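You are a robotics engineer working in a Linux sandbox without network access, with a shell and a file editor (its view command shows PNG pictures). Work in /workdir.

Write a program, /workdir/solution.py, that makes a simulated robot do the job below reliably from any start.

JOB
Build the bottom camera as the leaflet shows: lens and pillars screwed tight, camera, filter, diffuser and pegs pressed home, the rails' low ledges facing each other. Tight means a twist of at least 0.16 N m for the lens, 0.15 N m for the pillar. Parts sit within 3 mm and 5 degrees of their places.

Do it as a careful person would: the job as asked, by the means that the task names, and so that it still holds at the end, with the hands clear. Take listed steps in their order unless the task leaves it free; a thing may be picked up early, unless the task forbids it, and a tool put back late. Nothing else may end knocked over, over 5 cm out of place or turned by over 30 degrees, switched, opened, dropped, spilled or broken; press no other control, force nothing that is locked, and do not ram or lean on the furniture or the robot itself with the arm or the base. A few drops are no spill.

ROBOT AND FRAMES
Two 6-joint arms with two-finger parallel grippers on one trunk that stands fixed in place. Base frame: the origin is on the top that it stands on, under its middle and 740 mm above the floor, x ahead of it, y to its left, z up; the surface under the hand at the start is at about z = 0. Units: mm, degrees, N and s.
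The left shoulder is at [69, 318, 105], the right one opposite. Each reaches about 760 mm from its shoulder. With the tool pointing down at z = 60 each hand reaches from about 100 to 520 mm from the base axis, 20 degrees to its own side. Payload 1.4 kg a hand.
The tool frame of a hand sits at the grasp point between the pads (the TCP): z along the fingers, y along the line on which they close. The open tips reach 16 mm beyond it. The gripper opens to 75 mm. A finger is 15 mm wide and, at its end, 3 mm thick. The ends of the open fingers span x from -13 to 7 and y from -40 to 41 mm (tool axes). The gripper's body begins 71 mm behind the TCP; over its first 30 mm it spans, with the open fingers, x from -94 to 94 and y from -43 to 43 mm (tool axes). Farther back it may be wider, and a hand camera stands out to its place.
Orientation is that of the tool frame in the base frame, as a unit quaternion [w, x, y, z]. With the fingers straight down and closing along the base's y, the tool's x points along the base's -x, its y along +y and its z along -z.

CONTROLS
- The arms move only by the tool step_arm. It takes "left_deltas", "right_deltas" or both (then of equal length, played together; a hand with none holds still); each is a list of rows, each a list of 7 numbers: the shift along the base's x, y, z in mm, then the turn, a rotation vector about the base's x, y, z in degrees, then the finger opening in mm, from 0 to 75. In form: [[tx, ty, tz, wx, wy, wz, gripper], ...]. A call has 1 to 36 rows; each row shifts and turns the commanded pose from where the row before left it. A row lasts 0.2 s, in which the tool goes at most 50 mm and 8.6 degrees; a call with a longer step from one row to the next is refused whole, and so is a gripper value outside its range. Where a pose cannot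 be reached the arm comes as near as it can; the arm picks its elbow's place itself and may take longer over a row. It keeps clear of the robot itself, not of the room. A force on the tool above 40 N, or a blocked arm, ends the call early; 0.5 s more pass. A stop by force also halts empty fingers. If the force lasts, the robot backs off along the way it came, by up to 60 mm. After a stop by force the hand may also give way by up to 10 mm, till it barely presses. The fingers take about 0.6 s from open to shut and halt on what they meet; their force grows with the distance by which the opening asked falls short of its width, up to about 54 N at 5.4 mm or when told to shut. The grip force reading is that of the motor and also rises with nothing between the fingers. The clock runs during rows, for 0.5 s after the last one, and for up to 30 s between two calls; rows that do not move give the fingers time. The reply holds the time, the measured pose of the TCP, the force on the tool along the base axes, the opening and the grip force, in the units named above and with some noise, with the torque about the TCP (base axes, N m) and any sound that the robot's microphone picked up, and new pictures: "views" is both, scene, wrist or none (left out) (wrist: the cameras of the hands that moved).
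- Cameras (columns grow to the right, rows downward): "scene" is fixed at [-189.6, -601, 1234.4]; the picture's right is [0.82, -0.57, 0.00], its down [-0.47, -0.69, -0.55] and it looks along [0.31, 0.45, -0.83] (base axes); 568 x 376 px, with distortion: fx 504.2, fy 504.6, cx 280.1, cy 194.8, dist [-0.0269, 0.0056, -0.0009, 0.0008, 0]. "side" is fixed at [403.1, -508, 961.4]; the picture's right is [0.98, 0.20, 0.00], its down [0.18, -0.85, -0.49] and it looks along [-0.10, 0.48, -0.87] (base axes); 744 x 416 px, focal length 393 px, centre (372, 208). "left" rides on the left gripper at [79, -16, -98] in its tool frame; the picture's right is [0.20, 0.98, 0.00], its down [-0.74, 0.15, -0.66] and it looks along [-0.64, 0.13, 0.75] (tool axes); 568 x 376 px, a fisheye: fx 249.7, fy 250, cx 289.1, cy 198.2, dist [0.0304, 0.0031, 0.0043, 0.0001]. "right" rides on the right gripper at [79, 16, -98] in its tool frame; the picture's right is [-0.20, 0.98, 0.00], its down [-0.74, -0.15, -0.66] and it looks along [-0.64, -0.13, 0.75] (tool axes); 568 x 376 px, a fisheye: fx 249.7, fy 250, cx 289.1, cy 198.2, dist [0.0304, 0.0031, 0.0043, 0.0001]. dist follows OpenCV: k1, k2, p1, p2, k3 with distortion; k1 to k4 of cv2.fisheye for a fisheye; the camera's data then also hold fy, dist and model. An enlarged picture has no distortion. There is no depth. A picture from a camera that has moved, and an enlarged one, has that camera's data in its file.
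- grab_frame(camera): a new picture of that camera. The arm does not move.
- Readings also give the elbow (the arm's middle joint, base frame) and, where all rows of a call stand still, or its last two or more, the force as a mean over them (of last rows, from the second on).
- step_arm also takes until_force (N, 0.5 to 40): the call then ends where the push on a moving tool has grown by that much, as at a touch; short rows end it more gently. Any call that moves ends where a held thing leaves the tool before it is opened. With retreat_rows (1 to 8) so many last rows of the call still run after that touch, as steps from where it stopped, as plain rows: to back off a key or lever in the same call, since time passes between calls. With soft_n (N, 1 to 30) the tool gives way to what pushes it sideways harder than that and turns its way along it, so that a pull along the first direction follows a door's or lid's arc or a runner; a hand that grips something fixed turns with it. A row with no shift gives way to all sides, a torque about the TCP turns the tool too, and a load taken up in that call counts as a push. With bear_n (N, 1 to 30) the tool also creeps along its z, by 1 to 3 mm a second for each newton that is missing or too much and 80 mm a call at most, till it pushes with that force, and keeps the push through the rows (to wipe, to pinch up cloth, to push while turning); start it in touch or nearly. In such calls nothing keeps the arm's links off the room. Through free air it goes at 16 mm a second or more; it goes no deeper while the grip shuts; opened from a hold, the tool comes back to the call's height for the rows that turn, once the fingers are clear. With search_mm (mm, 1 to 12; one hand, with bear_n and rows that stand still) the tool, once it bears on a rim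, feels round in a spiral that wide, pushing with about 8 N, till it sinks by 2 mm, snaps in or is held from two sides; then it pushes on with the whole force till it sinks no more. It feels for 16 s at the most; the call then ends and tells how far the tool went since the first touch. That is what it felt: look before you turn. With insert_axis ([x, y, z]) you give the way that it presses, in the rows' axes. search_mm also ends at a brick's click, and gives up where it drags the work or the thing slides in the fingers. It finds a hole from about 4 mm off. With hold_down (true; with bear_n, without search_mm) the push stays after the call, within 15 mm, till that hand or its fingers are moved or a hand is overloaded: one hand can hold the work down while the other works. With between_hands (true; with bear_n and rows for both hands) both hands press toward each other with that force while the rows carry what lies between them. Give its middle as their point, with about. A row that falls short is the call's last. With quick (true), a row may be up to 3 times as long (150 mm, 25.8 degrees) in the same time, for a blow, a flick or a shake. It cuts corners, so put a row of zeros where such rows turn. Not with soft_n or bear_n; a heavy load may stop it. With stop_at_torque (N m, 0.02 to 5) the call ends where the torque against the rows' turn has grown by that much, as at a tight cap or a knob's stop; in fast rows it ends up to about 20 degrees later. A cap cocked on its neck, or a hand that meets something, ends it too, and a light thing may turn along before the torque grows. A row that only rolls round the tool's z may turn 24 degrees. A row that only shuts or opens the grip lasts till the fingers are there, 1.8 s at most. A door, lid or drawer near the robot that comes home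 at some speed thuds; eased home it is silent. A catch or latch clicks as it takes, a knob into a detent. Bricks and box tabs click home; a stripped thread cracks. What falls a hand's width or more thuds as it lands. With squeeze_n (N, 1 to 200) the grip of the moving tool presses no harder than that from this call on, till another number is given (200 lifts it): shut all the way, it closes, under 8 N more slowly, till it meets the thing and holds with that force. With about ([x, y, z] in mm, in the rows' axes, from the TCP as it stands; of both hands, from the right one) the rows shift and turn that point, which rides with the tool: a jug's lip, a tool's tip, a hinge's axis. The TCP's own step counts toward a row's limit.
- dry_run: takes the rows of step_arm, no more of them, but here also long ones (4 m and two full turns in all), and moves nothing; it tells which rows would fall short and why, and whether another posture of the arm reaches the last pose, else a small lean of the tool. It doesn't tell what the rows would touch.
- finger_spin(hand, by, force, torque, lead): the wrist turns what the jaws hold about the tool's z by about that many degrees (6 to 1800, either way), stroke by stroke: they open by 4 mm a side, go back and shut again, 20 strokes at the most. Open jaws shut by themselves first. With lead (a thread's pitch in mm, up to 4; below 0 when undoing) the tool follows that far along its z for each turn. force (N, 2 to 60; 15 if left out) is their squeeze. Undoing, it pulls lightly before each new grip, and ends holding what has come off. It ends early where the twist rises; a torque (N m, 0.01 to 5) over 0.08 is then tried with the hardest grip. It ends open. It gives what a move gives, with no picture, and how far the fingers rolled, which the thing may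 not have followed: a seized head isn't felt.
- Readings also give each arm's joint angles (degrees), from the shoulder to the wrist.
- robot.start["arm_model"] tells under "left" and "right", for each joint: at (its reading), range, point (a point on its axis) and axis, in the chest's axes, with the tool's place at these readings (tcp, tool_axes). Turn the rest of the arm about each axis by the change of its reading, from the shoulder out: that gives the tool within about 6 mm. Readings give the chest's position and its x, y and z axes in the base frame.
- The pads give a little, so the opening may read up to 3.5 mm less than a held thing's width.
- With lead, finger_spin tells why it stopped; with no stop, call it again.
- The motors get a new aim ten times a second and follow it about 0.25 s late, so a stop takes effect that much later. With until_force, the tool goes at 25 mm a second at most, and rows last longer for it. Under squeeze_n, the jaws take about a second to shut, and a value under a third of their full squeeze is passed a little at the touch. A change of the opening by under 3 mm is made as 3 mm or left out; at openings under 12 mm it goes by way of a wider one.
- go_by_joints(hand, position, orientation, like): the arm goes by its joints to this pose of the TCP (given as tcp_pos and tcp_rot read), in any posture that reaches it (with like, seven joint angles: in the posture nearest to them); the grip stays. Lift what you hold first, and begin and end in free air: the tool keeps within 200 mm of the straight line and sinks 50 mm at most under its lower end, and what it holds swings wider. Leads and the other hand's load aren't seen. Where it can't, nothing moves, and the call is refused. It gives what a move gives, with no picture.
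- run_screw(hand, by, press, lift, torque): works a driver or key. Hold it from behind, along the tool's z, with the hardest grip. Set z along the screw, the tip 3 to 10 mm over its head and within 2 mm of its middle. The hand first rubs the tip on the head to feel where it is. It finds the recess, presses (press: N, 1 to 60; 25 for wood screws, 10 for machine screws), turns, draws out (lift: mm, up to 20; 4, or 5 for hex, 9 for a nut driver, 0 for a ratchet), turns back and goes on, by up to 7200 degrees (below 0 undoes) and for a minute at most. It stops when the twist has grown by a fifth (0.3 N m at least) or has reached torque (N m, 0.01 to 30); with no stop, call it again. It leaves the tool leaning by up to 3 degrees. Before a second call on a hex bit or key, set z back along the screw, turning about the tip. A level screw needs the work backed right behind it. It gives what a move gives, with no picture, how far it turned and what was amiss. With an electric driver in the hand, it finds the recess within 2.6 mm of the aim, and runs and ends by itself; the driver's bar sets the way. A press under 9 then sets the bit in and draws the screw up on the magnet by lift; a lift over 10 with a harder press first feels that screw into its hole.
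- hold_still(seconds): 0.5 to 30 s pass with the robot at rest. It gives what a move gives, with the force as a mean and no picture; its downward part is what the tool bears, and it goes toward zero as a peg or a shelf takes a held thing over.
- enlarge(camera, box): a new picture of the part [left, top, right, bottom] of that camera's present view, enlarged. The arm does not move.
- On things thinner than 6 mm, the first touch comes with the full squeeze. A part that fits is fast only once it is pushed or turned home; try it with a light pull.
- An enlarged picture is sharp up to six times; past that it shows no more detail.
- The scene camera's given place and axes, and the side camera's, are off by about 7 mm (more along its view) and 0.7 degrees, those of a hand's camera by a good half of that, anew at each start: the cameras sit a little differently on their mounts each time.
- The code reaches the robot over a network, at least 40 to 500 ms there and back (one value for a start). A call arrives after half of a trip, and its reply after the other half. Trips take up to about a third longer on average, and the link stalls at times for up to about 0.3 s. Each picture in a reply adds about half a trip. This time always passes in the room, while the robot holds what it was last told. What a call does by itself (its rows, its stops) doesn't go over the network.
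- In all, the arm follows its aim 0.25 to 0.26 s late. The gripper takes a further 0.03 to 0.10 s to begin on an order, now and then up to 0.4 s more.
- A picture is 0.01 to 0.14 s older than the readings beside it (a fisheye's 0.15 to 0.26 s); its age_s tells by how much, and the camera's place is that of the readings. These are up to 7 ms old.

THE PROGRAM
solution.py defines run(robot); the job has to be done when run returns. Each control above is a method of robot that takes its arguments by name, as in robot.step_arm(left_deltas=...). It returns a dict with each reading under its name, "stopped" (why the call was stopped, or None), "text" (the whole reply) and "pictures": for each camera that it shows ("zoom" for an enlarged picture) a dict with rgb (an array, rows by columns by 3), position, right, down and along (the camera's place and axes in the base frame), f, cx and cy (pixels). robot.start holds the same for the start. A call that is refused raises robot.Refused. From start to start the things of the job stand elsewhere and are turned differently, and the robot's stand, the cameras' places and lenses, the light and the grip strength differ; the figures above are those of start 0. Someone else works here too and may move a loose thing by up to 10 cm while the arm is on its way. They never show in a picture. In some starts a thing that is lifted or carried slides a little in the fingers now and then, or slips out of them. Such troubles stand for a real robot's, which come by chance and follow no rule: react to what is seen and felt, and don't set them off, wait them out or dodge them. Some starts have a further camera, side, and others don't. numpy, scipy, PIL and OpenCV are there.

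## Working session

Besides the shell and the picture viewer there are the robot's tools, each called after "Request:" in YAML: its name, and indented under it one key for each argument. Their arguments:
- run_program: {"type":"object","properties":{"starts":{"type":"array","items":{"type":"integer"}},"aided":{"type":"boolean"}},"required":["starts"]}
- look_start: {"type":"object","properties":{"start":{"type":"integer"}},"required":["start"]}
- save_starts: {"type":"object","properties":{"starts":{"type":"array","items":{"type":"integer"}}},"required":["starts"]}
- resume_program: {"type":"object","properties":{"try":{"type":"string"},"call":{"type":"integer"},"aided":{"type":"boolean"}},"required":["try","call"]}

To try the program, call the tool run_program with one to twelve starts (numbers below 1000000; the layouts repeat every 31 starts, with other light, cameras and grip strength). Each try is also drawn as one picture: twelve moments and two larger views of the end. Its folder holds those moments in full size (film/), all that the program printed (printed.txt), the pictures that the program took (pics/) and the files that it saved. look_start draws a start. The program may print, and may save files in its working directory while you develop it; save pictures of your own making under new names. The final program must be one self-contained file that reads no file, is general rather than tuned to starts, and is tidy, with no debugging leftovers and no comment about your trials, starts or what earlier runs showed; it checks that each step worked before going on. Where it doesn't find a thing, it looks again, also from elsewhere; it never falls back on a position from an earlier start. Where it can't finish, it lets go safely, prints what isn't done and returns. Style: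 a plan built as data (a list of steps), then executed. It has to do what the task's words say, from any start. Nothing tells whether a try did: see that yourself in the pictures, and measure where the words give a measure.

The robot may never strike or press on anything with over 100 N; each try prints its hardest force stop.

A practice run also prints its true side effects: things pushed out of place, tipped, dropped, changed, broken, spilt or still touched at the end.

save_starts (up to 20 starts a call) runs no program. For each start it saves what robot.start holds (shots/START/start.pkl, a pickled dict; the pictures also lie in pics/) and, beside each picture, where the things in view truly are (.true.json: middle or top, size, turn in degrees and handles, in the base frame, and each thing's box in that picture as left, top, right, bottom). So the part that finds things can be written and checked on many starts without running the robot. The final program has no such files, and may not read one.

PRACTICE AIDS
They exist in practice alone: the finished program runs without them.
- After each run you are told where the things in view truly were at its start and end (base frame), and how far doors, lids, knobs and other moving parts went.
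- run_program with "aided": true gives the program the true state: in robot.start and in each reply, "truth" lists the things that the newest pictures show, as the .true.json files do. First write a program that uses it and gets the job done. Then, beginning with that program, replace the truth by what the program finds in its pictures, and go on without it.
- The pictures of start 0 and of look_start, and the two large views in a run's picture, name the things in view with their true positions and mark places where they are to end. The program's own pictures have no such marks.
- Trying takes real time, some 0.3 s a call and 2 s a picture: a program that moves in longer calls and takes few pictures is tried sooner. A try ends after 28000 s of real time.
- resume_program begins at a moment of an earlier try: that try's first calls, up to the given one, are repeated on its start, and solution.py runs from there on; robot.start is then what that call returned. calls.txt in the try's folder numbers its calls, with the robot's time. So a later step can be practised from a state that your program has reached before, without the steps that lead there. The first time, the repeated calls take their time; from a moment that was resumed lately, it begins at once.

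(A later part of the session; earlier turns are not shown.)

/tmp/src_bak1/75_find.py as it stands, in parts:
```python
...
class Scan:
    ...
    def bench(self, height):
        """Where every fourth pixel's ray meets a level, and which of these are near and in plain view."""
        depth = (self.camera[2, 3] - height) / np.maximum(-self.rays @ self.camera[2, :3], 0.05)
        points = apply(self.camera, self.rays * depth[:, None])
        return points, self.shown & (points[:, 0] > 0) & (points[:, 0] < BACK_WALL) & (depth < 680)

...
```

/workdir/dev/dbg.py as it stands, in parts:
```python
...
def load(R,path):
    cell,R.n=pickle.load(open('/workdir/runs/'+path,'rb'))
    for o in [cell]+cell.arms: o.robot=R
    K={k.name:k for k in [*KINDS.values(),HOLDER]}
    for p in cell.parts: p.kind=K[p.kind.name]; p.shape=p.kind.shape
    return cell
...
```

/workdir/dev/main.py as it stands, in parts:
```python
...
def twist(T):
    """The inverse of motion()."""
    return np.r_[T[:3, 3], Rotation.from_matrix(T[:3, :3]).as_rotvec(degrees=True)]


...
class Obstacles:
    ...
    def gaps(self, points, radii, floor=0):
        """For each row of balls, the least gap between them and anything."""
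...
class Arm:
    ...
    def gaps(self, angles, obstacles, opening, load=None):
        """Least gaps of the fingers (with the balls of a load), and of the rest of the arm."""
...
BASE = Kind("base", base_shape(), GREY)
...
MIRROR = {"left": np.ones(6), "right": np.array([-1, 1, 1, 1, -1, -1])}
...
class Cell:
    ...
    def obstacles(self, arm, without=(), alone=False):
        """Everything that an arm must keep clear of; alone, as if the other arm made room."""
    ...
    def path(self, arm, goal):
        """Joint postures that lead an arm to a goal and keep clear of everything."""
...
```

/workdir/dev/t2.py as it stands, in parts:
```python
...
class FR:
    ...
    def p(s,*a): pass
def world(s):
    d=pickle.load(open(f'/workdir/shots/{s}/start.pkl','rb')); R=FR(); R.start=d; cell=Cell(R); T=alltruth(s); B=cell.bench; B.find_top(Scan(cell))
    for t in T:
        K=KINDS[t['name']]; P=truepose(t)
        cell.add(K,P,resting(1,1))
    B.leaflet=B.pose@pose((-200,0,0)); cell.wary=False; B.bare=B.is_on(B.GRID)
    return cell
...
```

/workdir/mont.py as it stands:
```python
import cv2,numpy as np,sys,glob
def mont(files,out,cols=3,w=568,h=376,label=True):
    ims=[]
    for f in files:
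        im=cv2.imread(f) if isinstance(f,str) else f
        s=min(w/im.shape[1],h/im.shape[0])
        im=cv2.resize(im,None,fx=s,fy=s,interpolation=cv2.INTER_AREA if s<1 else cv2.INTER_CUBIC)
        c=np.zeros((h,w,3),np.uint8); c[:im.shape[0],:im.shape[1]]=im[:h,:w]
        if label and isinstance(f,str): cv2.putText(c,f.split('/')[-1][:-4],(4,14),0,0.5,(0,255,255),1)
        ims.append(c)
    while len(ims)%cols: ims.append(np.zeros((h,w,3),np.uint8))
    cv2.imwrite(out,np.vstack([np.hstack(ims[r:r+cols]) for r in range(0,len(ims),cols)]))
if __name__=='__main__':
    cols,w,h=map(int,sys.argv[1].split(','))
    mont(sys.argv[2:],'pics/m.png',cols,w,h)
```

View /workdir/pics/m.png

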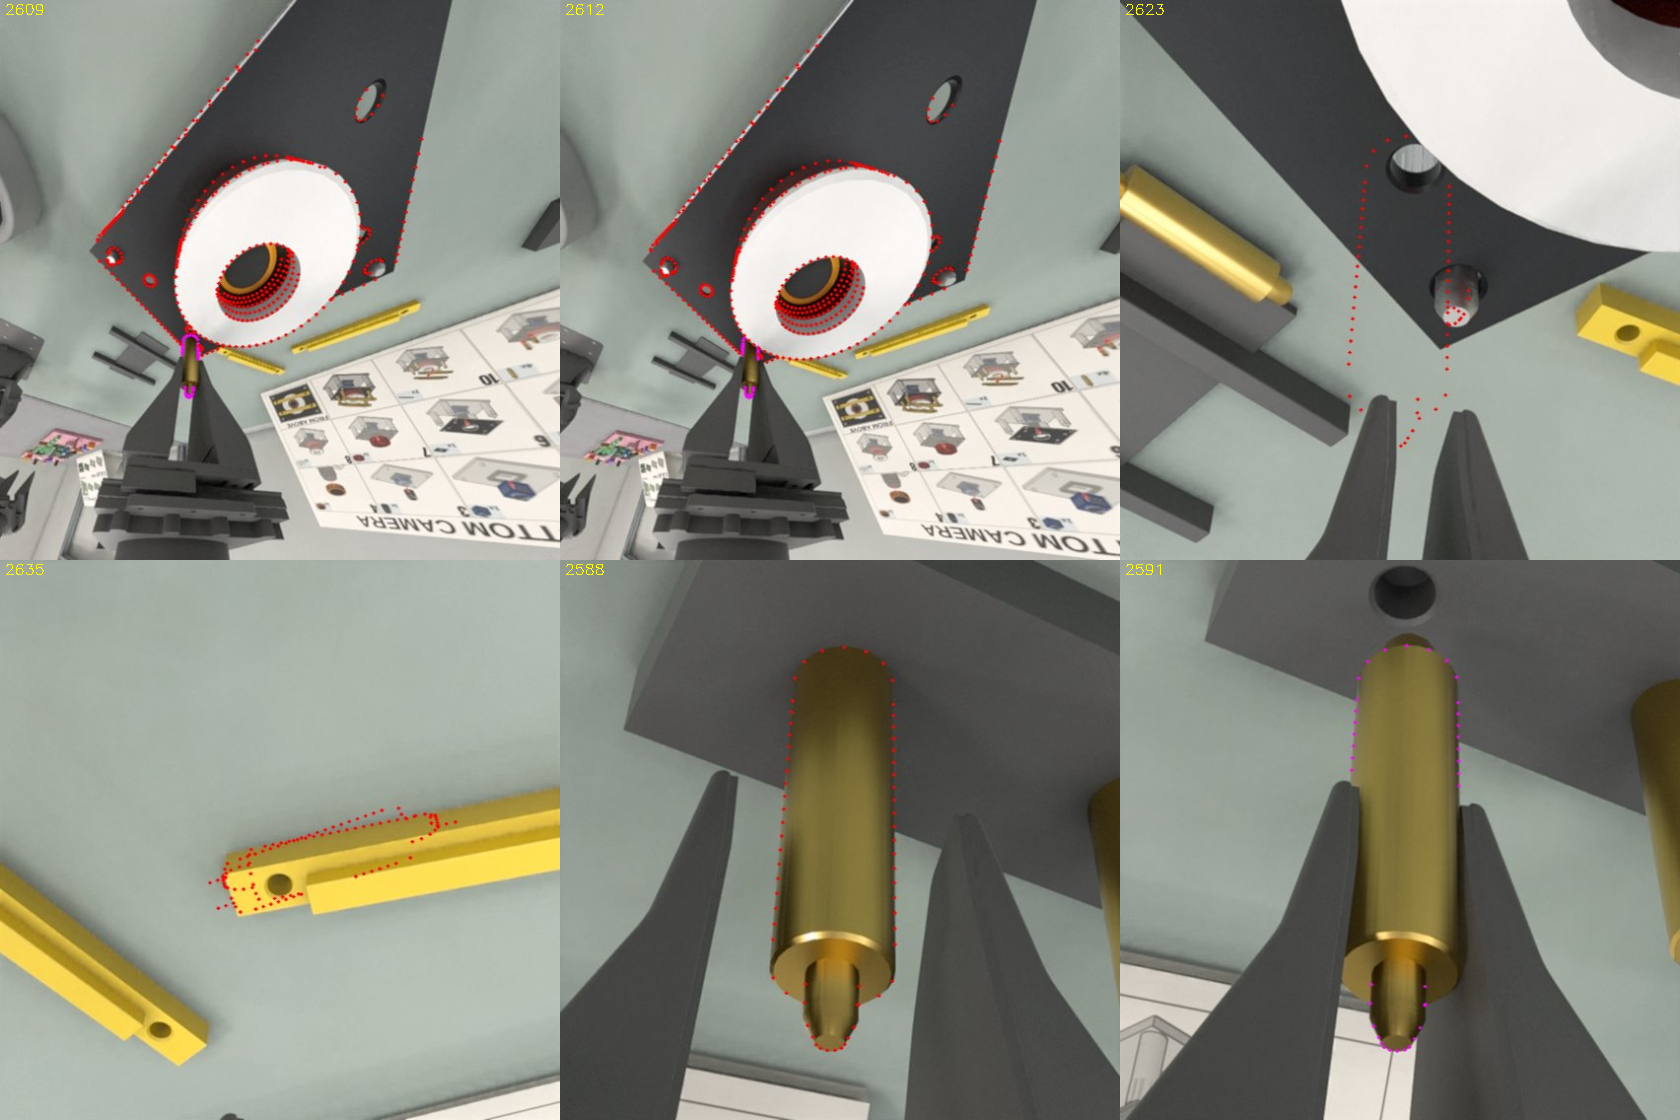

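```bash
cd /workdir/runs/031_start5; awk -F'[][ ]' '$2>=1824 && $2<=1935' log.txt | cut -c1-170 | grep -v "obs \(pillar\|ring\|diff\|base\|lens\|camera\|filter\)" | grep -v "miss" | awk 'NR<16 || /REL|TROU/' | head -50; cd /workdir; ls runs/031_start5/ov | awk '$1>="1834" && $1<="1870"' | tr '\n' ' '
```

```text
[1824 4248]      obs plate BAD q0.51 v0.4 s4 [ 0.52  0.28 -1.12 -0.08 -0.16 -0.07] 0.07s
[1824 4248]      obs rail OK  q0.83 v0.1 s2 [ 0.14 -0.63 -0.87 -0.23  0.17 -0.19] 0.06s
[1824 4248]    REL END [ 0.16  0.13  1.45 -0.1   0.87 15.  ] diffuser [329, -99, 130] yaw 156 tilt 0 z [122, 138]
[1824 4248] CHECKPOINT c10
[1824 4248] STEP 10 peg cpu 509 MB 125
[1824 4248] ROUTE peg [('right', 7, array([ 373., -158.,   92.,    0.,    1.,  -86.]))] 4.7
[1827 4259]      obs peg OK  q1.00 v0.9 s5 [-1.04  0.3   1.64 -0.51  0.59  0.  ] 0.44s
[1827 4259]      obs peg OK  q0.98 v0.8 s0 [-0.51 -0.1   0.35 -0.02  0.42 -0.01] 0.28s
[1827 4259]      obs peg OK  q0.98 v0.7 s3 [-1.05  1.3   0.41  0.02  0.28  0.02] 0.72s
[1829 4263]      obs peg OK  q0.95 v0.9 s2 [-0.36 -0.14  0.43 -0.3   0.29 -0.01] 0.74s
[1829 4263]      obs peg holder OK  q1.00 v0.3 s4 [-0.42  0.15  0.52  0.53  0.01  0.13] 0.16s
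[1829 4263]      obs peg OK  q0.98 v0.8 s0 [-0.14  0.05  0.05  0.03  0.06 -0.01] 0.18s
[1829 4263]      obs peg OK  q0.98 v0.7 s1 [ 0.25  0.38 -0.11 -0.12  0.04 -0.03] 0.05s
[1831 4267]      obs peg OK  q0.97 v0.9 s5 [ 2.32 -2.9   0.95 -0.34  0.3   0.  ] 1.11s
[1831 4267]      obs peg holder BAD q0.20 v0.3 s2 [-0.06  0.17  0.45  0.36  0.04 -0.01] 0.17s
[1848 4306]    REL hover [ 0.28 -0.   14.63  0.19 -0.09 -0.23] peg [361, -160, 140] yaw -131 tilt 2 z [106, 173]
[1851 4313]    REL down [-0.48 -0.26  5.65 -0.21 -1.14 -0.15] peg [360, -161, 130] yaw -131 tilt 3 z [96, 163]
[1859 4329]    REL hover [ 0.48  0.32 14.45  0.06 -0.05 -0.17] peg [361, -160, 139] yaw -131 tilt 1 z [105, 172]
[1862 4336]    REL down [-0.15 -0.28  5.88 -0.07 -0.71  0.23] peg [361, -161, 130] yaw -131 tilt 2 z [97, 164]
[1868 4348]    REL hover [-2.35  0.49 14.92 -0.11 -0.05 -0.17] peg [359, -161, 139] yaw -131 tilt 1 z [106, 173]
[1871 4355]    REL down [-0.3  -0.3   5.93 -0.27 -1.17  0.32] peg [360, -161, 131] yaw -131 tilt 3 z [97, 164]
[1883 4378]    REL hover [ 2.33 -0.79 14.08  0.02 -0.06  0.08] peg [363, -159, 138] yaw -131 tilt 2 z [105, 172]
[1886 4385]    REL down [ 2.45 -0.67  8.08 -0.07 -1.08 -0.16] peg [363, -159, 133] yaw -132 tilt 3 z [99, 166]
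[1898 4408]    REL hover [ 0.07  2.62 13.33 -0.   -0.16  0.  ] peg [360, -158, 138] yaw -131 tilt 2 z [104, 172]
[1901 4415]    REL down [ 3.41  1.81  8.29 -0.11 -1.54 -0.14] peg [362, -157, 133] yaw -132 tilt 3 z [99, 167]
[1907 4427]    REL hover [-0.11 -2.82 15.1  -0.12 -0.22  0.24] peg [362, -162, 139] yaw -131 tilt 2 z [106, 173]
[1910 4434]    REL down [ 4.42 -3.67  8.36 -0.13 -1.27 -0.41] peg [366, -161, 133] yaw -132 tilt 3 z [99, 167]
[1914 4442]    REL hover [-2.91  2.2  14.51  0.05  0.34  0.01] peg [357, -160, 139] yaw -132 tilt 1 z [105, 173]
[1917 4449]    REL down [ 1.74  1.79  8.22  0.01 -1.52 -0.09] peg [360, -158, 133] yaw -132 tilt 3 z [99, 167]
[1925 4464]    REL hover [-2.28 -2.65 12.65  0.07 -0.05  0.19] peg [361, -163, 137] yaw -132 tilt 2 z [103, 171]
[1928 4471]    REL down [ 0.96 -3.25  8.14 -0.24 -1.59 -0.08] peg [363, -163, 133] yaw -132 tilt 3 z [99, 167]
1836.jpg 1838.jpg 1840.jpg 1842.jpg 1844.jpg 1846.jpg 1848.jpg 1851.jpg 1853.jpg 1855.jpg 1857.jpg 1859.jpg 1862.jpg 1864.jpg 1866.jpg 1868.jpg 
```

```bash
cd /workdir/runs; for s in 1 5; do grep -E "STEP|REL (END|down)|PUSH" 031_start$s/log.txt | awk '/STEP 7/,/STEP 10/' | cut -c1-200; done; cat 031_start5/printed.txt | tail -5; ls 031_start5
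```

```text
[2487 5197] STEP 7 plate cpu 656 MB 130
[2512 5255]    REL down [-0.42 -0.18  0.41  0.01  0.15 -0.02] plate [191, 134, 103] yaw 80 tilt 0 z [94, 111]
[2515 5261]    REL END [  0.18   0.44  -0.01  -0.54  -0.12 179.97] plate [191, 134, 102] yaw 80 tilt 0 z [94, 110]
[2515 5261] STEP 8 ring light cpu 673 MB 115
[2543 5313]    REL down [-0.34  0.06  0.41  0.    0.04  0.2 ] ring light [191, 133, 113] yaw 66 tilt 0 z [99, 128]
[2546 5320]    REL END [ -0.39   0.21   0.33   0.14   0.14 -15.  ] ring light [191, 133, 113] yaw 66 tilt 0 z [99, 127]
[2546 5320] STEP 9 diffuser cpu 687 MB 115
[2569 5367]    REL down [-0.06  0.08  1.82  0.22  0.28  0.21] diffuser [191, 134, 131] yaw -68 tilt 1 z [122, 140]
[2570 5371]    PUSH 10 [-1.2 -1.7  6.8] [161.18 141.24 143.92] []
[2571 5373]    PUSH 16 [-1.6 -1.8 12.4] [161.23 140.37 142.31] []
[2572 5375]    PUSH 22 [-1.1 -1.1 19.8] [161.42 138.29 140.06] []
[2573 5377]    PUSH 27 [ 0.3  2.9 22.1] [161.29 136.69 138.06] ['snap']
[2578 5386]    REL END [  -0.07    0.01   -0.51    0.83   -0.28 -165.  ] diffuser [191, 133, 130] yaw -68 tilt 0 z [122, 138]
[2578 5386] STEP 10 peg cpu 700 MB 125
[1724 4038] STEP 7 plate cpu 463 MB 114
[1754 4107]    REL down [ 0.31 -1.23  0.37 -0.06  0.08 -0.24] plate [329, -98, 102] yaw -86 tilt 0 z [94, 110]
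[1757 4114]    REL END [ -0.29   1.12  -0.1   -0.25  -0.35 179.74] plate [329, -98, 102] yaw -86 tilt 0 z [94, 110]
[1757 4114] STEP 8 ring light cpu 481 MB 114
[1788 4171]    REL down [ 0.16  0.08  0.28  0.21  0.23 -0.06] ring light [329, -99, 113] yaw 68 tilt 0 z [99, 127]
[1791 4177]    REL END [  0.35  -0.29   0.73   0.49   0.26 -90.  ] ring light [329, -99, 113] yaw 68 tilt 0 z [99, 127]
[1791 4177] STEP 9 diffuser cpu 494 MB 114
[1816 4232]    REL down [-0.37  0.11  2.2  -0.1   0.42  0.05] diffuser [329, -99, 131] yaw 156 tilt 1 z [122, 139]
[1817 4237]    PUSH 10 [-0.7 -2.1 12. ] [ 347.88 -128.45  144.03] []
[1818 4239]    PUSH 16 [-2.4 -2.3 13.5] [ 348.18 -130.07  143.44] []
[1819 4240]    PUSH 22 [ 0.1 -0.8 15.9] [ 346.07 -129.22  142.43] ['snap']
[1824 4248]    REL END [ 0.16  0.13  1.45 -0.1   0.87 15.  ] diffuser [329, -99, 130] yaw 156 tilt 0 z [122, 138]
[1824 4248] STEP 10 peg cpu 509 MB 125
peg: the peg doesn't go into its seat
peg: the peg doesn't go into its seat
peg: the peg doesn't go into its seat
peg: the peg doesn't go into its seat
Stopped: giving up on the peg. Not mounted: peg, peg, peg, peg, rail, rail
c0.pkl
c1.pkl
c10.pkl
c2.pkl
c3.pkl
c4.pkl
c5.pkl
c6.pkl
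c7.pkl
c8.pkl
c9.pkl
calls.txt
film
film.png
log.txt
ov
pics
printed.txt
solution.py
texts.txt
```

```bash
cd /workdir; ls runs/031_start5/film; python - <<'E'
import json,glob
f=sorted(glob.glob('shots/5/pics/*scene*.true.json'))[0]
d=json.load(open(f))
T=d if isinstance(d,list) else d.get('things',d)
for t in T: print({k:v for k,v in t.items() if k in('name','size','foot_top_z','goal','place')}, [k for k in t if k not in ('name','size','foot_top_z','centre','yaw','tilt','box')])
E
python mont.py 3,560,560 runs/031_start5/ov/1848.jpg runs/031_start5/ov/1851.jpg runs/031_start5/ov/1886.jpg runs/031_start5/ov/1824.jpg runs/031_start5/ov/1816.jpg runs/031_start5/ov/1831.jpg
```

```text
00_0s.png
01_125s.png
02_291s.png
03_714s.png
04_1090s.png
05_1658s.png
06_2270s.png
07_3271s.png
08_3821s.png
09_4698s.png
10_5484s.png
11_6720s.png
{'name': 'camera base', 'size': [176.0, 140.0, 26.0], 'foot_top_z': [0.0, 26.0]} []
{'name': 'carrier plate', 'size': [168.0, 132.0, 16.0], 'foot_top_z': [0.0, 37.0]} []
{'name': 'ring light', 'size': [92.0, 92.0, 28.0], 'foot_top_z': [0.0, 28.0]} []
{'name': 'board rail', 'size': [156.0, 14.0, 16.0], 'foot_top_z': [0.0, 16.0]} []
{'name': 'board rail', 'size': [156.0, 14.0, 16.0], 'foot_top_z': [0.0, 16.0]} []
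{'name': 'camera', 'size': [44.0, 44.0, 45.0], 'foot_top_z': [0.0, 45.0]} []
{'name': 'lens', 'size': [34.0, 34.0, 48.0], 'foot_top_z': [0.0, 34.0]} []
{'name': 'lens filter', 'size': [38.0, 38.0, 12.0], 'foot_top_z': [0.0, 12.0]} []
{'name': 'pillar', 'size': [26.0, 26.0, 93.0], 'foot_top_z': [0.0, 26.0]} []
{'name': 'pillar', 'size': [26.0, 26.0, 93.0], 'foot_top_z': [0.0, 26.0]} []
{'name': 'pillar', 'size': [26.0, 26.0, 93.0], 'foot_top_z': [0.0, 26.0]} []
{'name': 'pillar', 'size': [26.0, 26.0, 93.0], 'foot_top_z': [0.0, 26.0]} []
{'name': 'diffuser ring', 'size': [92.0, 92.0, 16.0], 'foot_top_z': [0.0, 16.0]} []
{'name': 'brass peg', 'size': [14.0, 14.0, 67.0], 'foot_top_z': [6.0, 73.0]} []
{'name': 'brass peg', 'size': [14.0, 14.0, 67.0], 'foot_top_z': [6.0, 73.0]} []
{'name': 'brass peg', 'size': [14.0, 14.0, 67.0], 'foot_top_z': [6.0, 73.0]} []
```

View /workdir/pics/m.png

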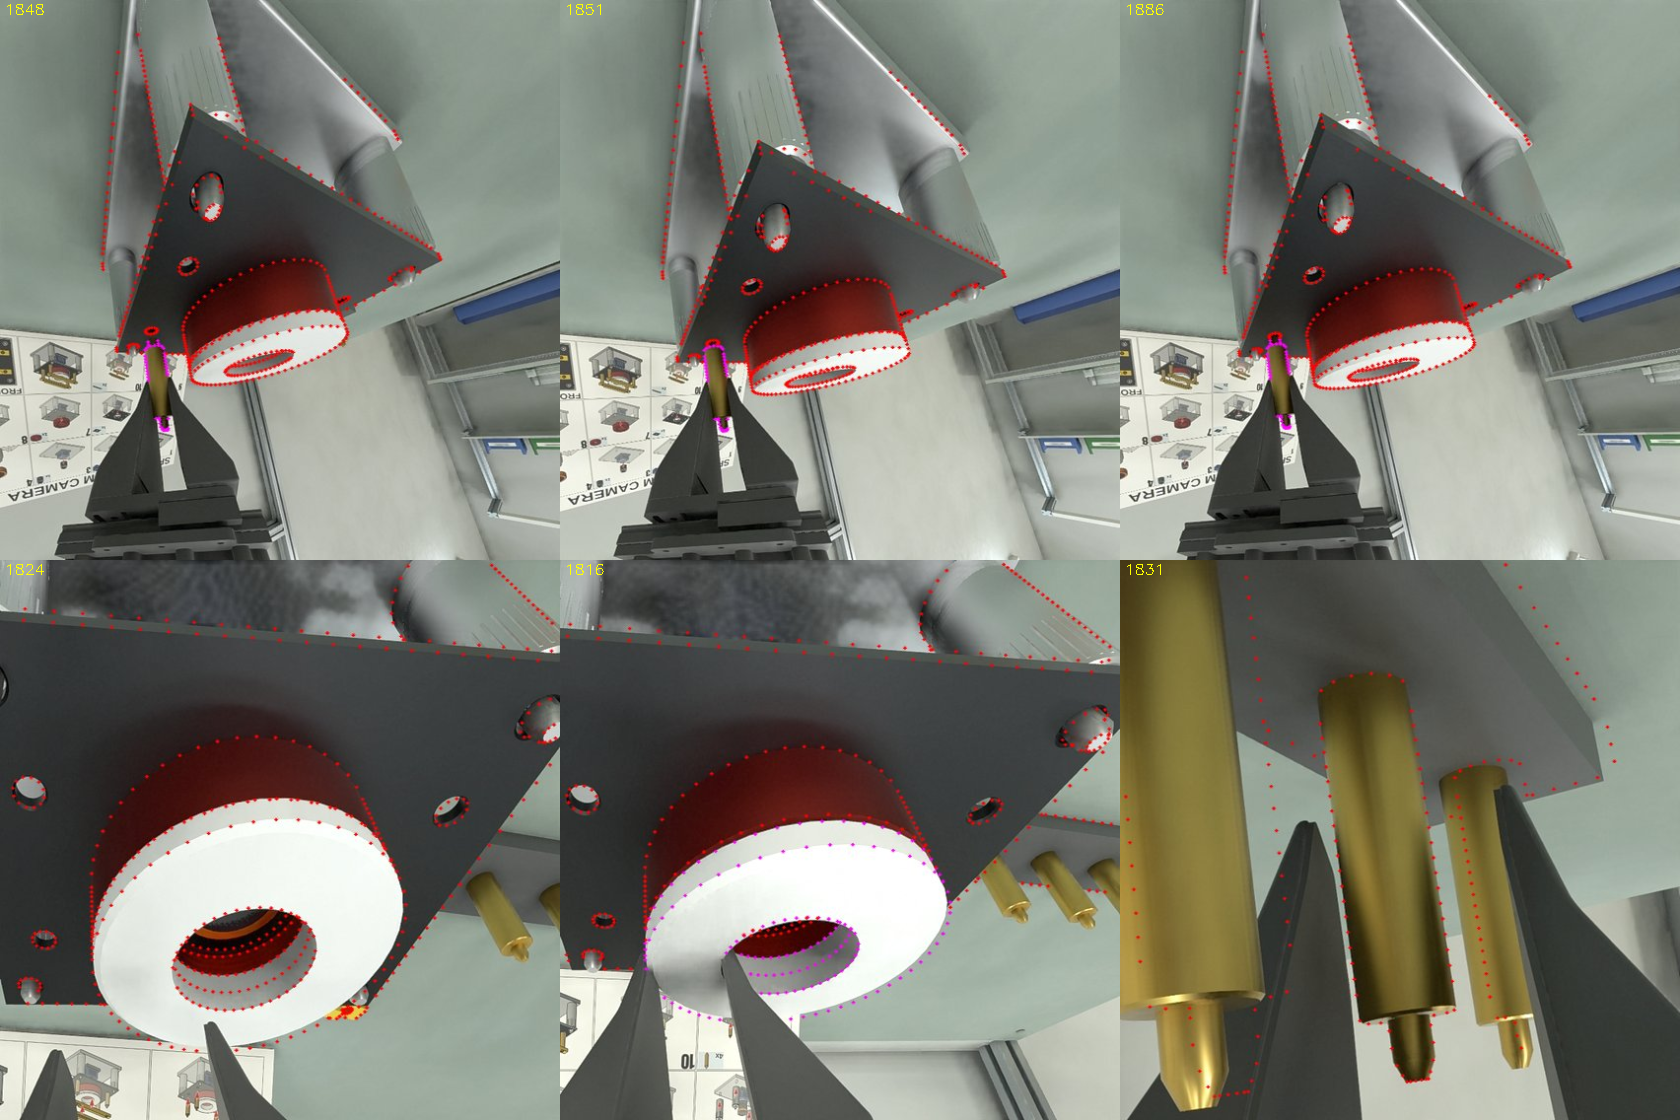

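```bash
cd /workdir/runs; grep -h "TEXT" 031_*/log.txt 030_*/log.txt | sed 's/^\[[0-9 ]*\] *//; s/[-0-9.]\+/N/g' | cut -c1-260 | sort | uniq -c | sort -rn | head -20; cat ../dev/t2.py; cat ../lay.py; grep -E "RENEW|CONFIRM" 031_start11/log.txt | head
```

```text
     10 TEXT step_arm heard: snap
      2 TEXT step_arm heard: thud
      2 TEXT step_arm heard: pop
      1 TEXT step_arm stopped in row N (left hand): the held thing left the tool; the commanded pose is now the measured one
      1 TEXT step_arm heard: thud | stopped in row N (left hand): the held thing left the tool; the commanded pose is now the measured one
from sv import *
import time
class FR:
    Refused=KeyError
    def p(s,*a): pass
def world(s):
    d=pickle.load(open(f'/workdir/shots/{s}/start.pkl','rb')); R=FR(); R.start=d; cell=Cell(R); T=alltruth(s); B=cell.bench; B.find_top(Scan(cell))
    for t in T:
        K=KINDS[t['name']]; P=truepose(t)
        cell.add(K,P,resting(1,1))
    B.leaflet=B.pose@pose((-200,0,0)); cell.wary=False; B.bare=B.is_on(B.GRID)
    return cell
if __name__=='__main__':
  for s in map(int,sys.argv[1:]):
    cell=world(s); done=[]; out=[]; t0=time.process_time()
    for step in PLAN:
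        sup=part(cell,step.on.name); c=[p for p in cell.parts if p.kind is step.kind and p not in done]
        if not c: continue
        p=min(c,key=lambda part: min(hold_costs(arm, part.kind, part.pose, cell.obstacles(arm, [part], alone=True)).min() for arm in cell.arms))
        done.append(p)
        try: legs=route(cell,p,sup.pose@step.place,step.leeway); o='%d:%.0f'%(len(legs),route.cost)
        except Trouble: 
            ob={a:cell.obstacles(a,[p],alone=True) for a in cell.arms}
            o='FAIL(%s%s)'%tuple('+-'[not any(np.isfinite(hold_costs(a,p.kind,T,ob[a],k)[[bool(m) or g.mounts for g in p.kind.grasps]]).any() for a in cell.arms for k in K)] for T,m,K in ((p.pose,1,p.kind.skews),(sup.pose@step.place,0,step.leeway)))
        p.reset(step.place,resting(1,1),sup)
        if step.thread: o+='a%d'%(7.5*max([len(a) for h in cell.arms for g in p.kind.grasps if g.mounts for a in arcs(cell,h,p,g)],default=0))
        out.append(step.kind.name[:3]+o)
    print(s,round(time.process_time()-t0),*out,flush=True)
import json,glob,numpy as np,cv2,pickle
def things(s):
    out={}
    for f in glob.glob(f'shots/{s}/pics/*.true.json'):
        for t in json.load(open(f))['things']:
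            out[(t['name'],tuple(t['centre']))]=t
    return list(out.values())
if __name__=='__main__':
    tiles=[]
    col={'camera base':(180,180,180),'carrier plate':(0,0,0),'ring light':(0,0,255),'board rail':(0,200,220),'camera':(255,0,0),'lens':(60,60,60),'lens filter':(0,120,255),'pillar':(150,100,150),'diffuser ring':(200,200,100),'brass peg':(0,150,150)}
    for s in range(16):
        im=np.full((330,560,3),255,np.uint8); k=0.4
        P=lambda x,y:(int(300-y*k),int(290-x*k))
        for sy in (300,-300):
            cv2.circle(im,P(60,sy),int(520*k),(220,255,220),1); cv2.circle(im,P(60,sy),15,(0,200,0),2)
        T=things(s)
        for t in T:
            x,y,z=t['centre'];a=np.radians(t['yaw']);L,W,H=t['size']
            if t['tilt']>45: L=H
            u=np.array([np.cos(a),np.sin(a)]);v=np.array([-u[1],u[0]])
            pts=np.array([P(*(np.array([x,y])+i*L/2*u+j*W/2*v)) for i,j in((1,1),(1,-1),(-1,-1),(-1,1))])
            cv2.polylines(im,[pts],True,col.get(t['name'],(255,0,255)),2)
            cv2.line(im,P(x,y),P(*(np.array([x,y])+L/2*u)),(255,0,255),1)
        cv2.putText(im,f'{s} n={len(T)}',(5,20),0,0.6,(0,0,0),1)
        cv2.rectangle(im,(0,0),(559,329),(0,0,0),1)
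        tiles.append(im)
        print(s,[(t['name'],t['centre'],t['yaw'],t['size']) for t in T if t['name'] in('camera base','carrier plate')], set((t['name'],tuple(t['size']),t['tilt']) for t in T)-set((t['name'],tuple(t['size']),t['tilt']) for t in things(0)))
    cv2.imwrite('pics/lay.png',np.vstack([np.hstack(tiles[r*4:r*4+4]) for r in range(4)]))
```

```bash
cd /workdir; sed -n 1,53p runs/031_start11/texts.txt | cut -c1-150 | grep -v enlarge | awk '{print}' | sed -n 8,45p; ls runs/031_start11/pics | tail -12; cat dev/t6.py | head -50
```

```text
12 step_arm {'right_deltas': (8, [-101.2, -5.5, 97.7, -1.3, -25.0, 1.1])} [] ('r', [0.5, -15.8, 0.0, 96.1, 76.1, 90.0, -0.1], [1.3, 1.2, 3.2], [0.05, 
13 step_arm {'right_deltas': (12, [-91.4, -260.1, -35.1, -8.1, -14.1, -60.9])} [] ('r', [-60.1, -19.7, 0.0, 113.7, 46.2, 90.2, -0.7], [1.7, -1.2, 2.5]
14 step_arm {'left_deltas': (36, [-244.3, 293.7, 79.1, -44.9, -73.3, 171.6])} [] ('l', [-120.3, -14.5, 0.0, 96.0, 76.3, 48.4, 89.5], [2.4, -1.0, -2.4]
15 step_arm {'left_deltas': (1, [0.0, 0.0, 0.0, 0.0, -0.0, 0.0])} [] ('l', [-120.3, -14.5, 0.0, 96.0, 76.3, 48.2, 89.7], [2.6, -1.2, -3.1], [-0.11, 0.
16 grab_frame {'camera': 'left'} []
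17 step_arm {'left_deltas': (36, [132.5, -539.6, 194.5, 106.7, 43.7, -157.6])} [] ('l', [29.5, -21.4, 0.0, 74.3, 44.1, 39.9, 61.0], [1.4, 0.2, 2.8], [
18 step_arm {'left_deltas': (13, [15.1, -3.5, -207.2, 32.1, 75.1, 17.5])} [] ('l', [30.0, -14.7, 0.0, 95.9, 76.2, 48.0, 89.8], [-0.1, 0.1, 2.0], [-0.0
19 grab_frame {'camera': 'left'} []
20 step_arm {'left_deltas': (36, [-195.9, 545.5, -117.5, -0.0, 21.6, 96.1])} [] ('l', [-100.1, -19.9, 0.0, 114.0, 47.0, 89.7, 0.2], [-0.7, -0.9, 1.5],
21 step_arm {'left_deltas': (1, [0.0, 0.0, 0.0, 0.0, 0.0, -0.0])} [] ('l', [-99.9, -19.9, 0.0, 114.1, 46.6, 90.0, 0.0], [-1.4, 0.0, 1.7], [-0.07, -0.0
22 step_arm {'right_deltas': (13, [52.0, 278.9, -32.7, 35.0, -2.7, 71.2])} [] ('r', [-23.8, -23.4, 0.0, 122.3, 66.9, 51.0, -19.7], [0.4, -1.7, 1.0], [
24 step_arm {'right_deltas': (13, [127.1, 13.7, -10.4, 19.9, 58.0, -55.2])} [] ('r', [-16.5, 13.1, 0.0, 97.2, 71.6, 56.0, 56.5], [-3.9, 2.2, -1.3], [-
26 step_arm {'right_deltas': (35, [-28.2, 111.7, -22.0, -54.2, 10.7, 0.6])} [] ('r', [30.5, 14.8, 0.0, 86.7, 78.2, 112.6, 80.5], [1.0, -0.4, 1.8], [0.
28 step_arm {'right_deltas': (18, [29.0, -94.0, 14.1, 51.0, 7.0, -29.5])} [] ('r', [-8.7, 11.7, 0.0, 94.8, 73.4, 67.8, 80.8], [0.4, 1.1, 1.3], [0.04, 
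30 step_arm {'right_deltas': (12, [-65.2, 77.5, 1.8, -40.9, -30.7, 48.5])} [] ('r', [31.6, -10.7, 0.0, 113.2, 57.3, 112.4, 64.9], [1.6, 0.9, 2.1], [0.
32 step_arm {'right_deltas': (13, [63.0, -64.5, 2.1, 43.9, 23.0, -59.5])} [] ('r', [-4.8, 2.0, 0.0, 105.0, 65.5, 73.4, 97.7], [-2.4, 0.8, -2.1], [-0.0
34 step_arm {'right_deltas': (15, [-177.7, -323.3, 47.1, -65.5, -8.1, 25.5])} [] ('r', [-60.1, -19.9, 0.0, 113.6, 46.7, 89.9, 0.0], [2.0, -2.3, 2.7], 
35 step_arm {'left_deltas': (36, [343.9, -670.8, 46.8, 8.7, 27.3, -120.1])} [] ('l', [39.5, 28.5, 0.0, 56.0, 69.2, 65.3, 58.5], [-3.0, 3.1, -3.5], [0.
36 step_arm {'left_deltas': (3, [2.1, -18.5, -29.4, 1.8, 3.9, 1.7])} [] ('l', [41.2, 33.0, 0.0, 54.5, 67.9, 66.0, 63.0], [-3.7, 3.7, -2.3], [0.03, 0.0
38 step_arm {'left_deltas': (7, [-78.4, -63.3, -40.6, 15.1, -25.1, 8.7])} [] ('l', [66.1, 29.5, 0.0, 67.2, 56.1, 107.4, 79.4], [3.2, -6.4, 2.1], [0.04
40 step_arm {'left_deltas': (10, [115.5, 28.7, -2.7, -23.3, 46.0, 31.0])} [] ('l', [40.8, 39.2, 0.0, 56.7, 61.3, 66.0, 107.2], [-6.5, 4.4, -2.8], [0.0
42 step_arm {'left_deltas': (15, [-51.1, 36.9, -8.8, 6.1, -61.8, -73.8])} [] ('l', [47.5, 27.5, 0.0, 73.6, 47.6, 75.7, 22.1], [5.4, -3.7, 0.7], [0.01,
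44 step_arm {'left_deltas': (15, [62.5, -42.0, -8.1, -3.4, 63.8, 69.9])} [] ('l', [39.6, 47.4, 0.0, 46.8, 66.2, 62.6, 102.3], [-3.5, 1.9, -1.3], [0.0,
46 step_arm {'left_deltas': (36, [-225.0, 621.3, 190.8, -18.4, -48.5, 105.0])} [] ('l', [-98.4, -30.3, 0.0, 100.7, 74.2, 43.8, 51.8], [0.7, 0.0, -3.4]
47 step_arm {'left_deltas': (10, [-121.4, 102.1, -22.3, -33.6, -21.4, 47.5])} [] ('l', [-120.3, -14.5, 0.0, 96.0, 76.3, 47.7, 89.8], [2.4, 0.0, -2.0],
48 grab_frame {'camera': 'left'} []
49 step_arm {'left_deltas': (32, [150.5, -541.4, -7.1, 39.3, 3.1, -151.6])} [] ('l', [30.1, -14.6, 0.0, 96.3, 75.9, 48.1, 90.0], [0.8, 1.1, 1.3], [0.0
50 grab_frame {'camera': 'left'} []
51 go_by_joints {'hand': 'left', 'position': [204.83889563374788, 48.21070681680669, 300.3659268107647], 'orientation': [-0.2122197337455868, -0.39630
52 go_by_joints {'hand': 'right', 'position': [208.6, -558.0, 184.09999999999997], 'orientation': [0.2930307698463357, 0.4720495678070663, 0.814085483
53 step_arm {'left_deltas': (31, [-201.2, 546.5, -123.4, 32.9, -18.5, 119.9])} [] ('l', [-100.5, -20.0, 0.0, 114.0, 46.7, 89.9, -0.5], [0.9, -0.6, 1.9
049_zoom.json
049_zoom.png
052_zoom.json
052_zoom.png
054_zoom.json
054_zoom.png
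057_zoom.json
057_zoom.png
061_left.json
061_left.png
064_left.json
064_left.png
from t5 import *
k=(mg>45)&((up<110)|(col<60)); Qk,Yk,Jk,Tk=Q[k],Y[k]==1,J[k],T[k]; print(Yk.sum(),(~Yk).sum())
def box(X,half):
    q=np.abs(X)-half; return norm(q.clip(0),axis=-1)+q.max(-1).clip(None,0)
def model(p,parts=False):
    pts=np.array([(x,y*p[2],p[3]) for x in (p[0],(p[0]+p[1])/2,p[1]) for y in (-1,1)]+[(-5,-p[4],10),(-5,p[4],10),(p[5],p[12],p[13]),(p[14],p[15],p[16]),(-40,-30,-35),(-40,30,-35)])
    X=apply(Tk,pts); low=Jk[:,0]*(1,1,0)
    g=np.array([seg(X,Jk[:,0],Jk[:,1]).min(1)-p[6],seg(X,low,Jk[:,0]).min(1)-p[7],box(X-L.foot,p[8:11]).min(1)-p[11]])
    return g if parts else g.min(0)
def loss(p): g=model(p); return np.logaddexp(0,np.where(Yk,g,-g)/2).clip(None,6).mean()
p=np.array([-88,2,45,-58,30,95,52,58,30,110,50,20.,-20,-105,60,-15,-130]); best=loss(p); rng=np.random.default_rng(0); t0=time.time()
while time.time()-t0<60:
    q=p+rng.normal(size=17)*(rng.random(17)<.2)*rng.choice([1,3,8]); l=loss(q)
    if l<best: p,best=q,l
g=model(p); print(p,best,'missed',[int((Yk&(g>m)).sum()) for m in (0,3,6,10)],'over',[int((~Yk&(g<m)).sum()) for m in (0,3,6,10)],np.bincount(model(p,True).argmin(0)[Yk]))
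for i in np.flatnonzero(Yk&(g>6))[:12]: print(Qk[i].round(),model(p,True)[:,i].round(),Tk[i,:3,3].round())
```

```bash
cd /workdir/dev; cat sv.py | head -40; cat > t7.py <<'E'
from t2 import *
import main
s=int(sys.argv[1])
cell=world(s); cell.parts=[p for p in cell.parts if p.kind is BASE]; cell.wary=True; cell.bench.leaflet=None
print(twist(cell.bench.pose))
L,Rr=cell.arms
Rr.angles=MIRROR['right']*(60,110,-100,30,0,0.)
for side in (1,-1):
  print([ (h,round(float(np.min(L.gaps(np.array([(h,105,-82,0,-42*side,-90*side)]),cell.obstacles(L,alone=True),75))))) for h in range(120,-31,-30)])
print([ (h,round(float(np.min(L.gaps(np.array([(h,110,-100,30,0,0)]),cell.obstacles(L,alone=True),75))))) for h in range(-20,141,10)])
L.angles=np.array([-30,105,-82,0,-42,-90.])
for k in range(6):
    t=time.process_time()
    try: p=cell.path(L,np.array([100,110,-100,30,0,0.])); print(np.round(p).tolist(),time.process_time()-t)
    except Trouble as e: print(e,time.process_time()-t)
E
python t7.py 11; cd ..; python mont.py 2,760,500 shots/11/pics/*scene.png shots/11/pics/*side.png 2>&1 | tail -1
```

```text
import sys; sys.path.insert(0,'/workdir/dev')
from dbg import *
import glob,json
class F:
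    def p(s,*a): pass
def alltruth(s):
    import lay; cwd=os.getcwd(); os.chdir('/workdir'); T=lay.things(s); os.chdir(cwd)
    return T
def setup(s):
    run=sorted(glob.glob(f'/workdir/runs/0[23][09]_start{s}/data.pkl'))[-1]
    d=pickle.load(open(run,'rb')); R=F(); cell=load(R,run.split('runs/')[1].replace('data','s'))
    T={}
    for v in d['views']:
        for t in v[3] or []:
            if not any(u['name']==t['name'] and norm(np.subtract(u['centre'],t['centre']))<12 for u in T.values()): T[len(T)]=t
    return cell,d,list(T.values())
def goto(cell,v):
    a=cell.arms[v[0]=='right']; a.reply=v[4]; view=View(v[2]); a.moved_to(view.read_pose@inv(a.read_camera)); return a,view
def calibrated(s):
    cell,d,T=setup(s)
    for t in T: cell.add(KINDS[t['name']],truepose(t),resting(1,1))
    for p in cell.parts:
        if lean(p.pose)>45: p.loosen(resting(1,1))
    order=[2,3,4,9,10,8,1,0,7,6,5,11]
    for rep in range(2):
      for i in order:
        a,view=goto(cell,d['views'][i])
        for p in sorted(cell.parts,key=lambda p:-p.shape.bounds()[1])[:99 if rep else 6]:
            if view.shows(apply(inv(a.camera_place.pose),p.middle),30): cell.observe(a,view,p,least_quality=.55)
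    return cell,d,T
if __name__=='__main__':
    for s in range(8):
        cell,d,T=calibrated(s); print(s,len(T),[ (twist(a.placing()).round(1),a.offsets.value.round(1)) for a in cell.arms])
        ims=[]
        for v in d['views']:
            a,view=goto(cell,v); ims.append(overlay(cell,a,view,cell.parts))
        cv2.imwrite(f'/workdir/pics/sv{s}.png',np.vstack([np.hstack(ims[i:i+3]) for i in range(0,12,3)]))
        # orthophoto
        xs,ys=np.meshgrid(np.arange(850,-150,-2.5),np.arange(950,-1000,-2.5),indexing='ij'); G=np.stack([xs,ys,0*xs],-1).reshape(-1,3); best=np.full(len(G),1e9); O=np.zeros((len(G),3),np.uint8)
        for v in d['views']:
[583.32 173.83   0.     0.     0.    45.42]
[(120, 30), (90, -40), (60, -43), (30, -21), (0, 14), (-30, 30)]
[(120, 30), (90, 30), (60, -23), (30, -44), (0, -38), (-30, -2)]
[(-20, -46), (-10, -79), (0, -69), (10, -67), (20, -56), (30, -66), (40, -65), (50, -65), (60, -66), (70, -57), (80, -38), (90, -9), (100, 28), (110, 30), (120, 30), (130, 30), (140, 30)]
[[-12.0, 125.0, -84.0, 14.0, -46.0, -60.0], [109.0, 125.0, -77.0, 10.0, -21.0, 1.0], [100.0, 110.0, -100.0, 30.0, 0.0, 0.0]] 3.6819492979999997
no free path 5.343637417000001
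[[4.0, 130.0, -84.0, 22.0, -42.0, -47.0], [95.0, 128.0, -84.0, 8.0, -1.0, 6.0], [100.0, 110.0, -100.0, 30.0, 0.0, 0.0]] 1.0029550910000005
[[-33.0, 129.0, -81.0, 19.0, -17.0, -0.0], [91.0, 131.0, -86.0, 19.0, 2.0, 8.0], [100.0, 110.0, -100.0, 30.0, 0.0, 0.0]] 3.3380760990000002
no free path 5.091281563000001
no free path 5.919644043000002
```

View /workdir/pics/m.png

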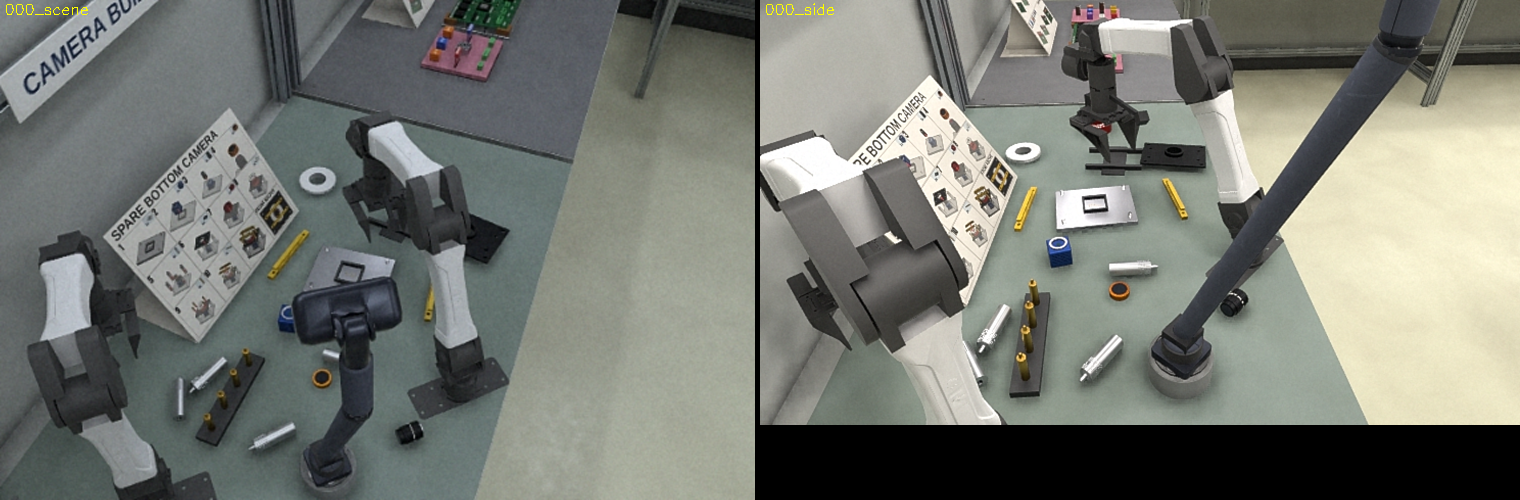

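```bash
cd /workdir/runs; for s in 1 3 5; do echo == $s; grep -E "STEP|STROKE|ROUTE" 031_start$s/log.txt | awk '/STEP/{printf "\n%s %s:",$4,$5} /ROUTE/{printf " R"} /STROKE/{printf " %s/%s",$4,$5}' | cut -c1-600; echo; done; grep -h "REL down" 031_*/log.txt | sed 's/^.*REL down//; s/\] \([a-z]*\) .*/ \1/' | grep -v peg | awk '{print $NF, $0}' | sort | cut -c1-70 | tr -d '[' | awk '{printf "%s(%s %s %s) ", $1,$2,$3,$4}'
```

```text
== 1

0 camera: R
1 lens: R 32/0.07 32/0.07 32/0.07 32/0.09 32/0.06 32/0.2 8/0.33
2 filter: R
3 pillar: R 31/0.08 31/0.1 31/0.08 31/0.1 31/0.08 31/0.05 8/0.03 8/0.04 8/0.05 8/0.06 8/0.07 8/0.08 8/0.04 8/0.06 8/0.05 8/0.02 8/0.11 8/0.09 8/0.07 30/0.04 30/0.1 30/0.15 30/0.1 30/0.05 30/0.07 14/0.14 8/0.06 8/0.1 8/0.06 8/0.07 8/0.1 8/0.11 8/0.08 8/0.08 8/0.1 8/0.07 8/0.08 8/0.08 31/0.07 31/0.07 31/0.07 31/0.08 31/0.08 31/0.08 8/0.06 8/0.1 8/0.09 8/0.05 8/0.07 8/0.06 8/0.1 8/0.07 8/0.09 8/0.1 8/0.05 8/0.05 8/0.1 31/0.07 31/0.08 31/0.06 31/0.05 31/0.05 31/0.09 8/0.1 8/0.04 8/0.06 8/0.09 8/0.06 8/0.1 8/0.06 8/0.05 8/0.09 8/0.09 8/0.08 8/0.09 8/0.1 31/0.08 31/0.05 31/0.08 31/0.03 31/0.04 31/0.
4 pillar: R R 34/0.06 34/0.09 34/0.05 34/0.07 34/0.08 24/0.32 8/0.33
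5 pillar: R 33/0.09 33/0.11 33/0.1 33/0.08 33/0.1 29/0.31 8/0.21 8/0.22 8/0.22 8/0.17 8/0.18 8/0.17 8/0.2 8/0.19 8/0.21 8/0.21 8/0.17 8/0.15 28/0.17 28/0.23 28/0.27 28/0.25 28/0.17 28/0.22 26/0.44 8/0.35
6 pillar: R 23/0.11 23/0.05 23/0.08 23/0.1 23/0.08 23/0.11 23/0.11 23/0.07 10/0.43 8/0.38
7 plate: R
8 ring: R
9 diffuser: R
10 peg: R

== 3

0 camera: R
1 lens: R 32/0.09 32/0.09 32/0.06 32/0.08 32/0.06 32/0.13 8/0.44
2 filter: R
3 pillar: R R 29/0.09 29/0.08 29/0.09 29/0.05 29/0.06 29/0.06 20/0.5 8/0.29 8/0.26 8/0.32 8/0.28 8/0.25 8/0.22 8/0.3 8/0.25 8/0.33
4 pillar: R 29/0.06 29/0.08 29/0.08 29/0.07 29/0.02 29/0.07 20/0.48 8/0.39
5 pillar: R 34/0.08 34/0.06 34/0.06 34/0.04 34/0.07 24/0.44 8/0.5
6 pillar: R R R R R R

== 5

0 camera: R
1 lens: R 30/0.07 30/0.09 30/0.09 30/0.12 30/0.08 30/0.09 14/0.23 8/0.25 8/0.29 8/0.22 8/0.22 8/0.24 8/0.25 8/0.23 8/0.22 8/0.2 8/0.21 8/0.2 8/0.24 31/0.17 31/0.19 31/0.14 31/0.12 31/0.17 31/0.17 8/0.13 8/0.18 8/0.17 8/0.19 8/0.14 8/0.18 8/0.18 8/0.19 8/0.15 8/0.17 8/0.15 8/0.16 8/0.17 31/0.09 31/0.09 31/0.07 31/0.09 31/0.11 31/0.11 8/0.19 8/0.35
2 filter: R
3 pillar: R 30/0.08 30/0.08 30/0.07 30/0.08 30/0.09 30/0.1 14/0.26 8/0.34
4 pillar: R 24/0.07 24/0.06 24/0.05 24/0.06 24/0.07 24/0.03 24/0.07 24/0.29 8/0.28 8/0.23 8/0.27 8/0.24 8/0.22 8/0.21 8/0.27 8/0.28 8/0.17 8/0.28 8/0.24 8/0.24 24/0.32 24/0.34 24/0.36 24/0.32 24/0.32 24/0.33 24/0.32 24/0.36 8/0.28 8/0.28 8/0.3 8/0.31 8/0.33
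5 pillar: R 31/0.1 31/0.07 31/0.11 31/0.07 31/0.09 31/0.06 8/0.28 8/0.32 8/0.3 8/0.3 8/0.33
6 pillar: R R R R R R 31/0.06 31/0.09 31/0.06 31/0.08 31/0.1 31/0.07 8/0.28 8/0.36
7 plate: R
8 ring: R
9 diffuser: R
10 peg: R R R R R R R R

camera(0.19 0.26 1.46) camera(0.97 1.3 9.73) camera(-0.34 -0.41 1.52) camera(-0.45 2.22 9.94) camera(-0.81 -0.28 1.68) diffuser(-0.06 0.08 1.82) diffuser(-0.37 0.11 2.2) filter(1.26 0.21 -0.) filter(-0.73 0.28 3.19) filter(-1.26 -0.12 2.92) lens(-0.35 0.1 2.59) lens(-0.71 0.07 3.39) lens(-1.48 -0.1 3.26) pillar(0.05 0.51 5.16) pillar(0.07 -0.43 12.83) pillar(0.14 -0.25 5.28) pillar(0.18 -0.89 4.65) pillar(0.21 0.64 5.96) pillar(0.31 -0.74 13.16) pillar(1.03 -0.25 12.86) pillar(-0.08 -0.13 6.93) pillar(-0.21 -0.51 5.41) pillar(-0.89 0.96 6.54) pillar(-1.21 -0.32 6.15) pillar(-1.33 0.52 5.15) pillar(-1.38 2.32 12.69) pillar(-1.4 0.2 4.63) pillar(-1.78 0.1 6.15) pillar(-2.43 1.34 13.2) plate(0.31 -1.23 0.37) plate(-0.42 -0.18 0.41) ring(0.16 0.08 0.28) ring(-0.34 0.06 0.41) 
```

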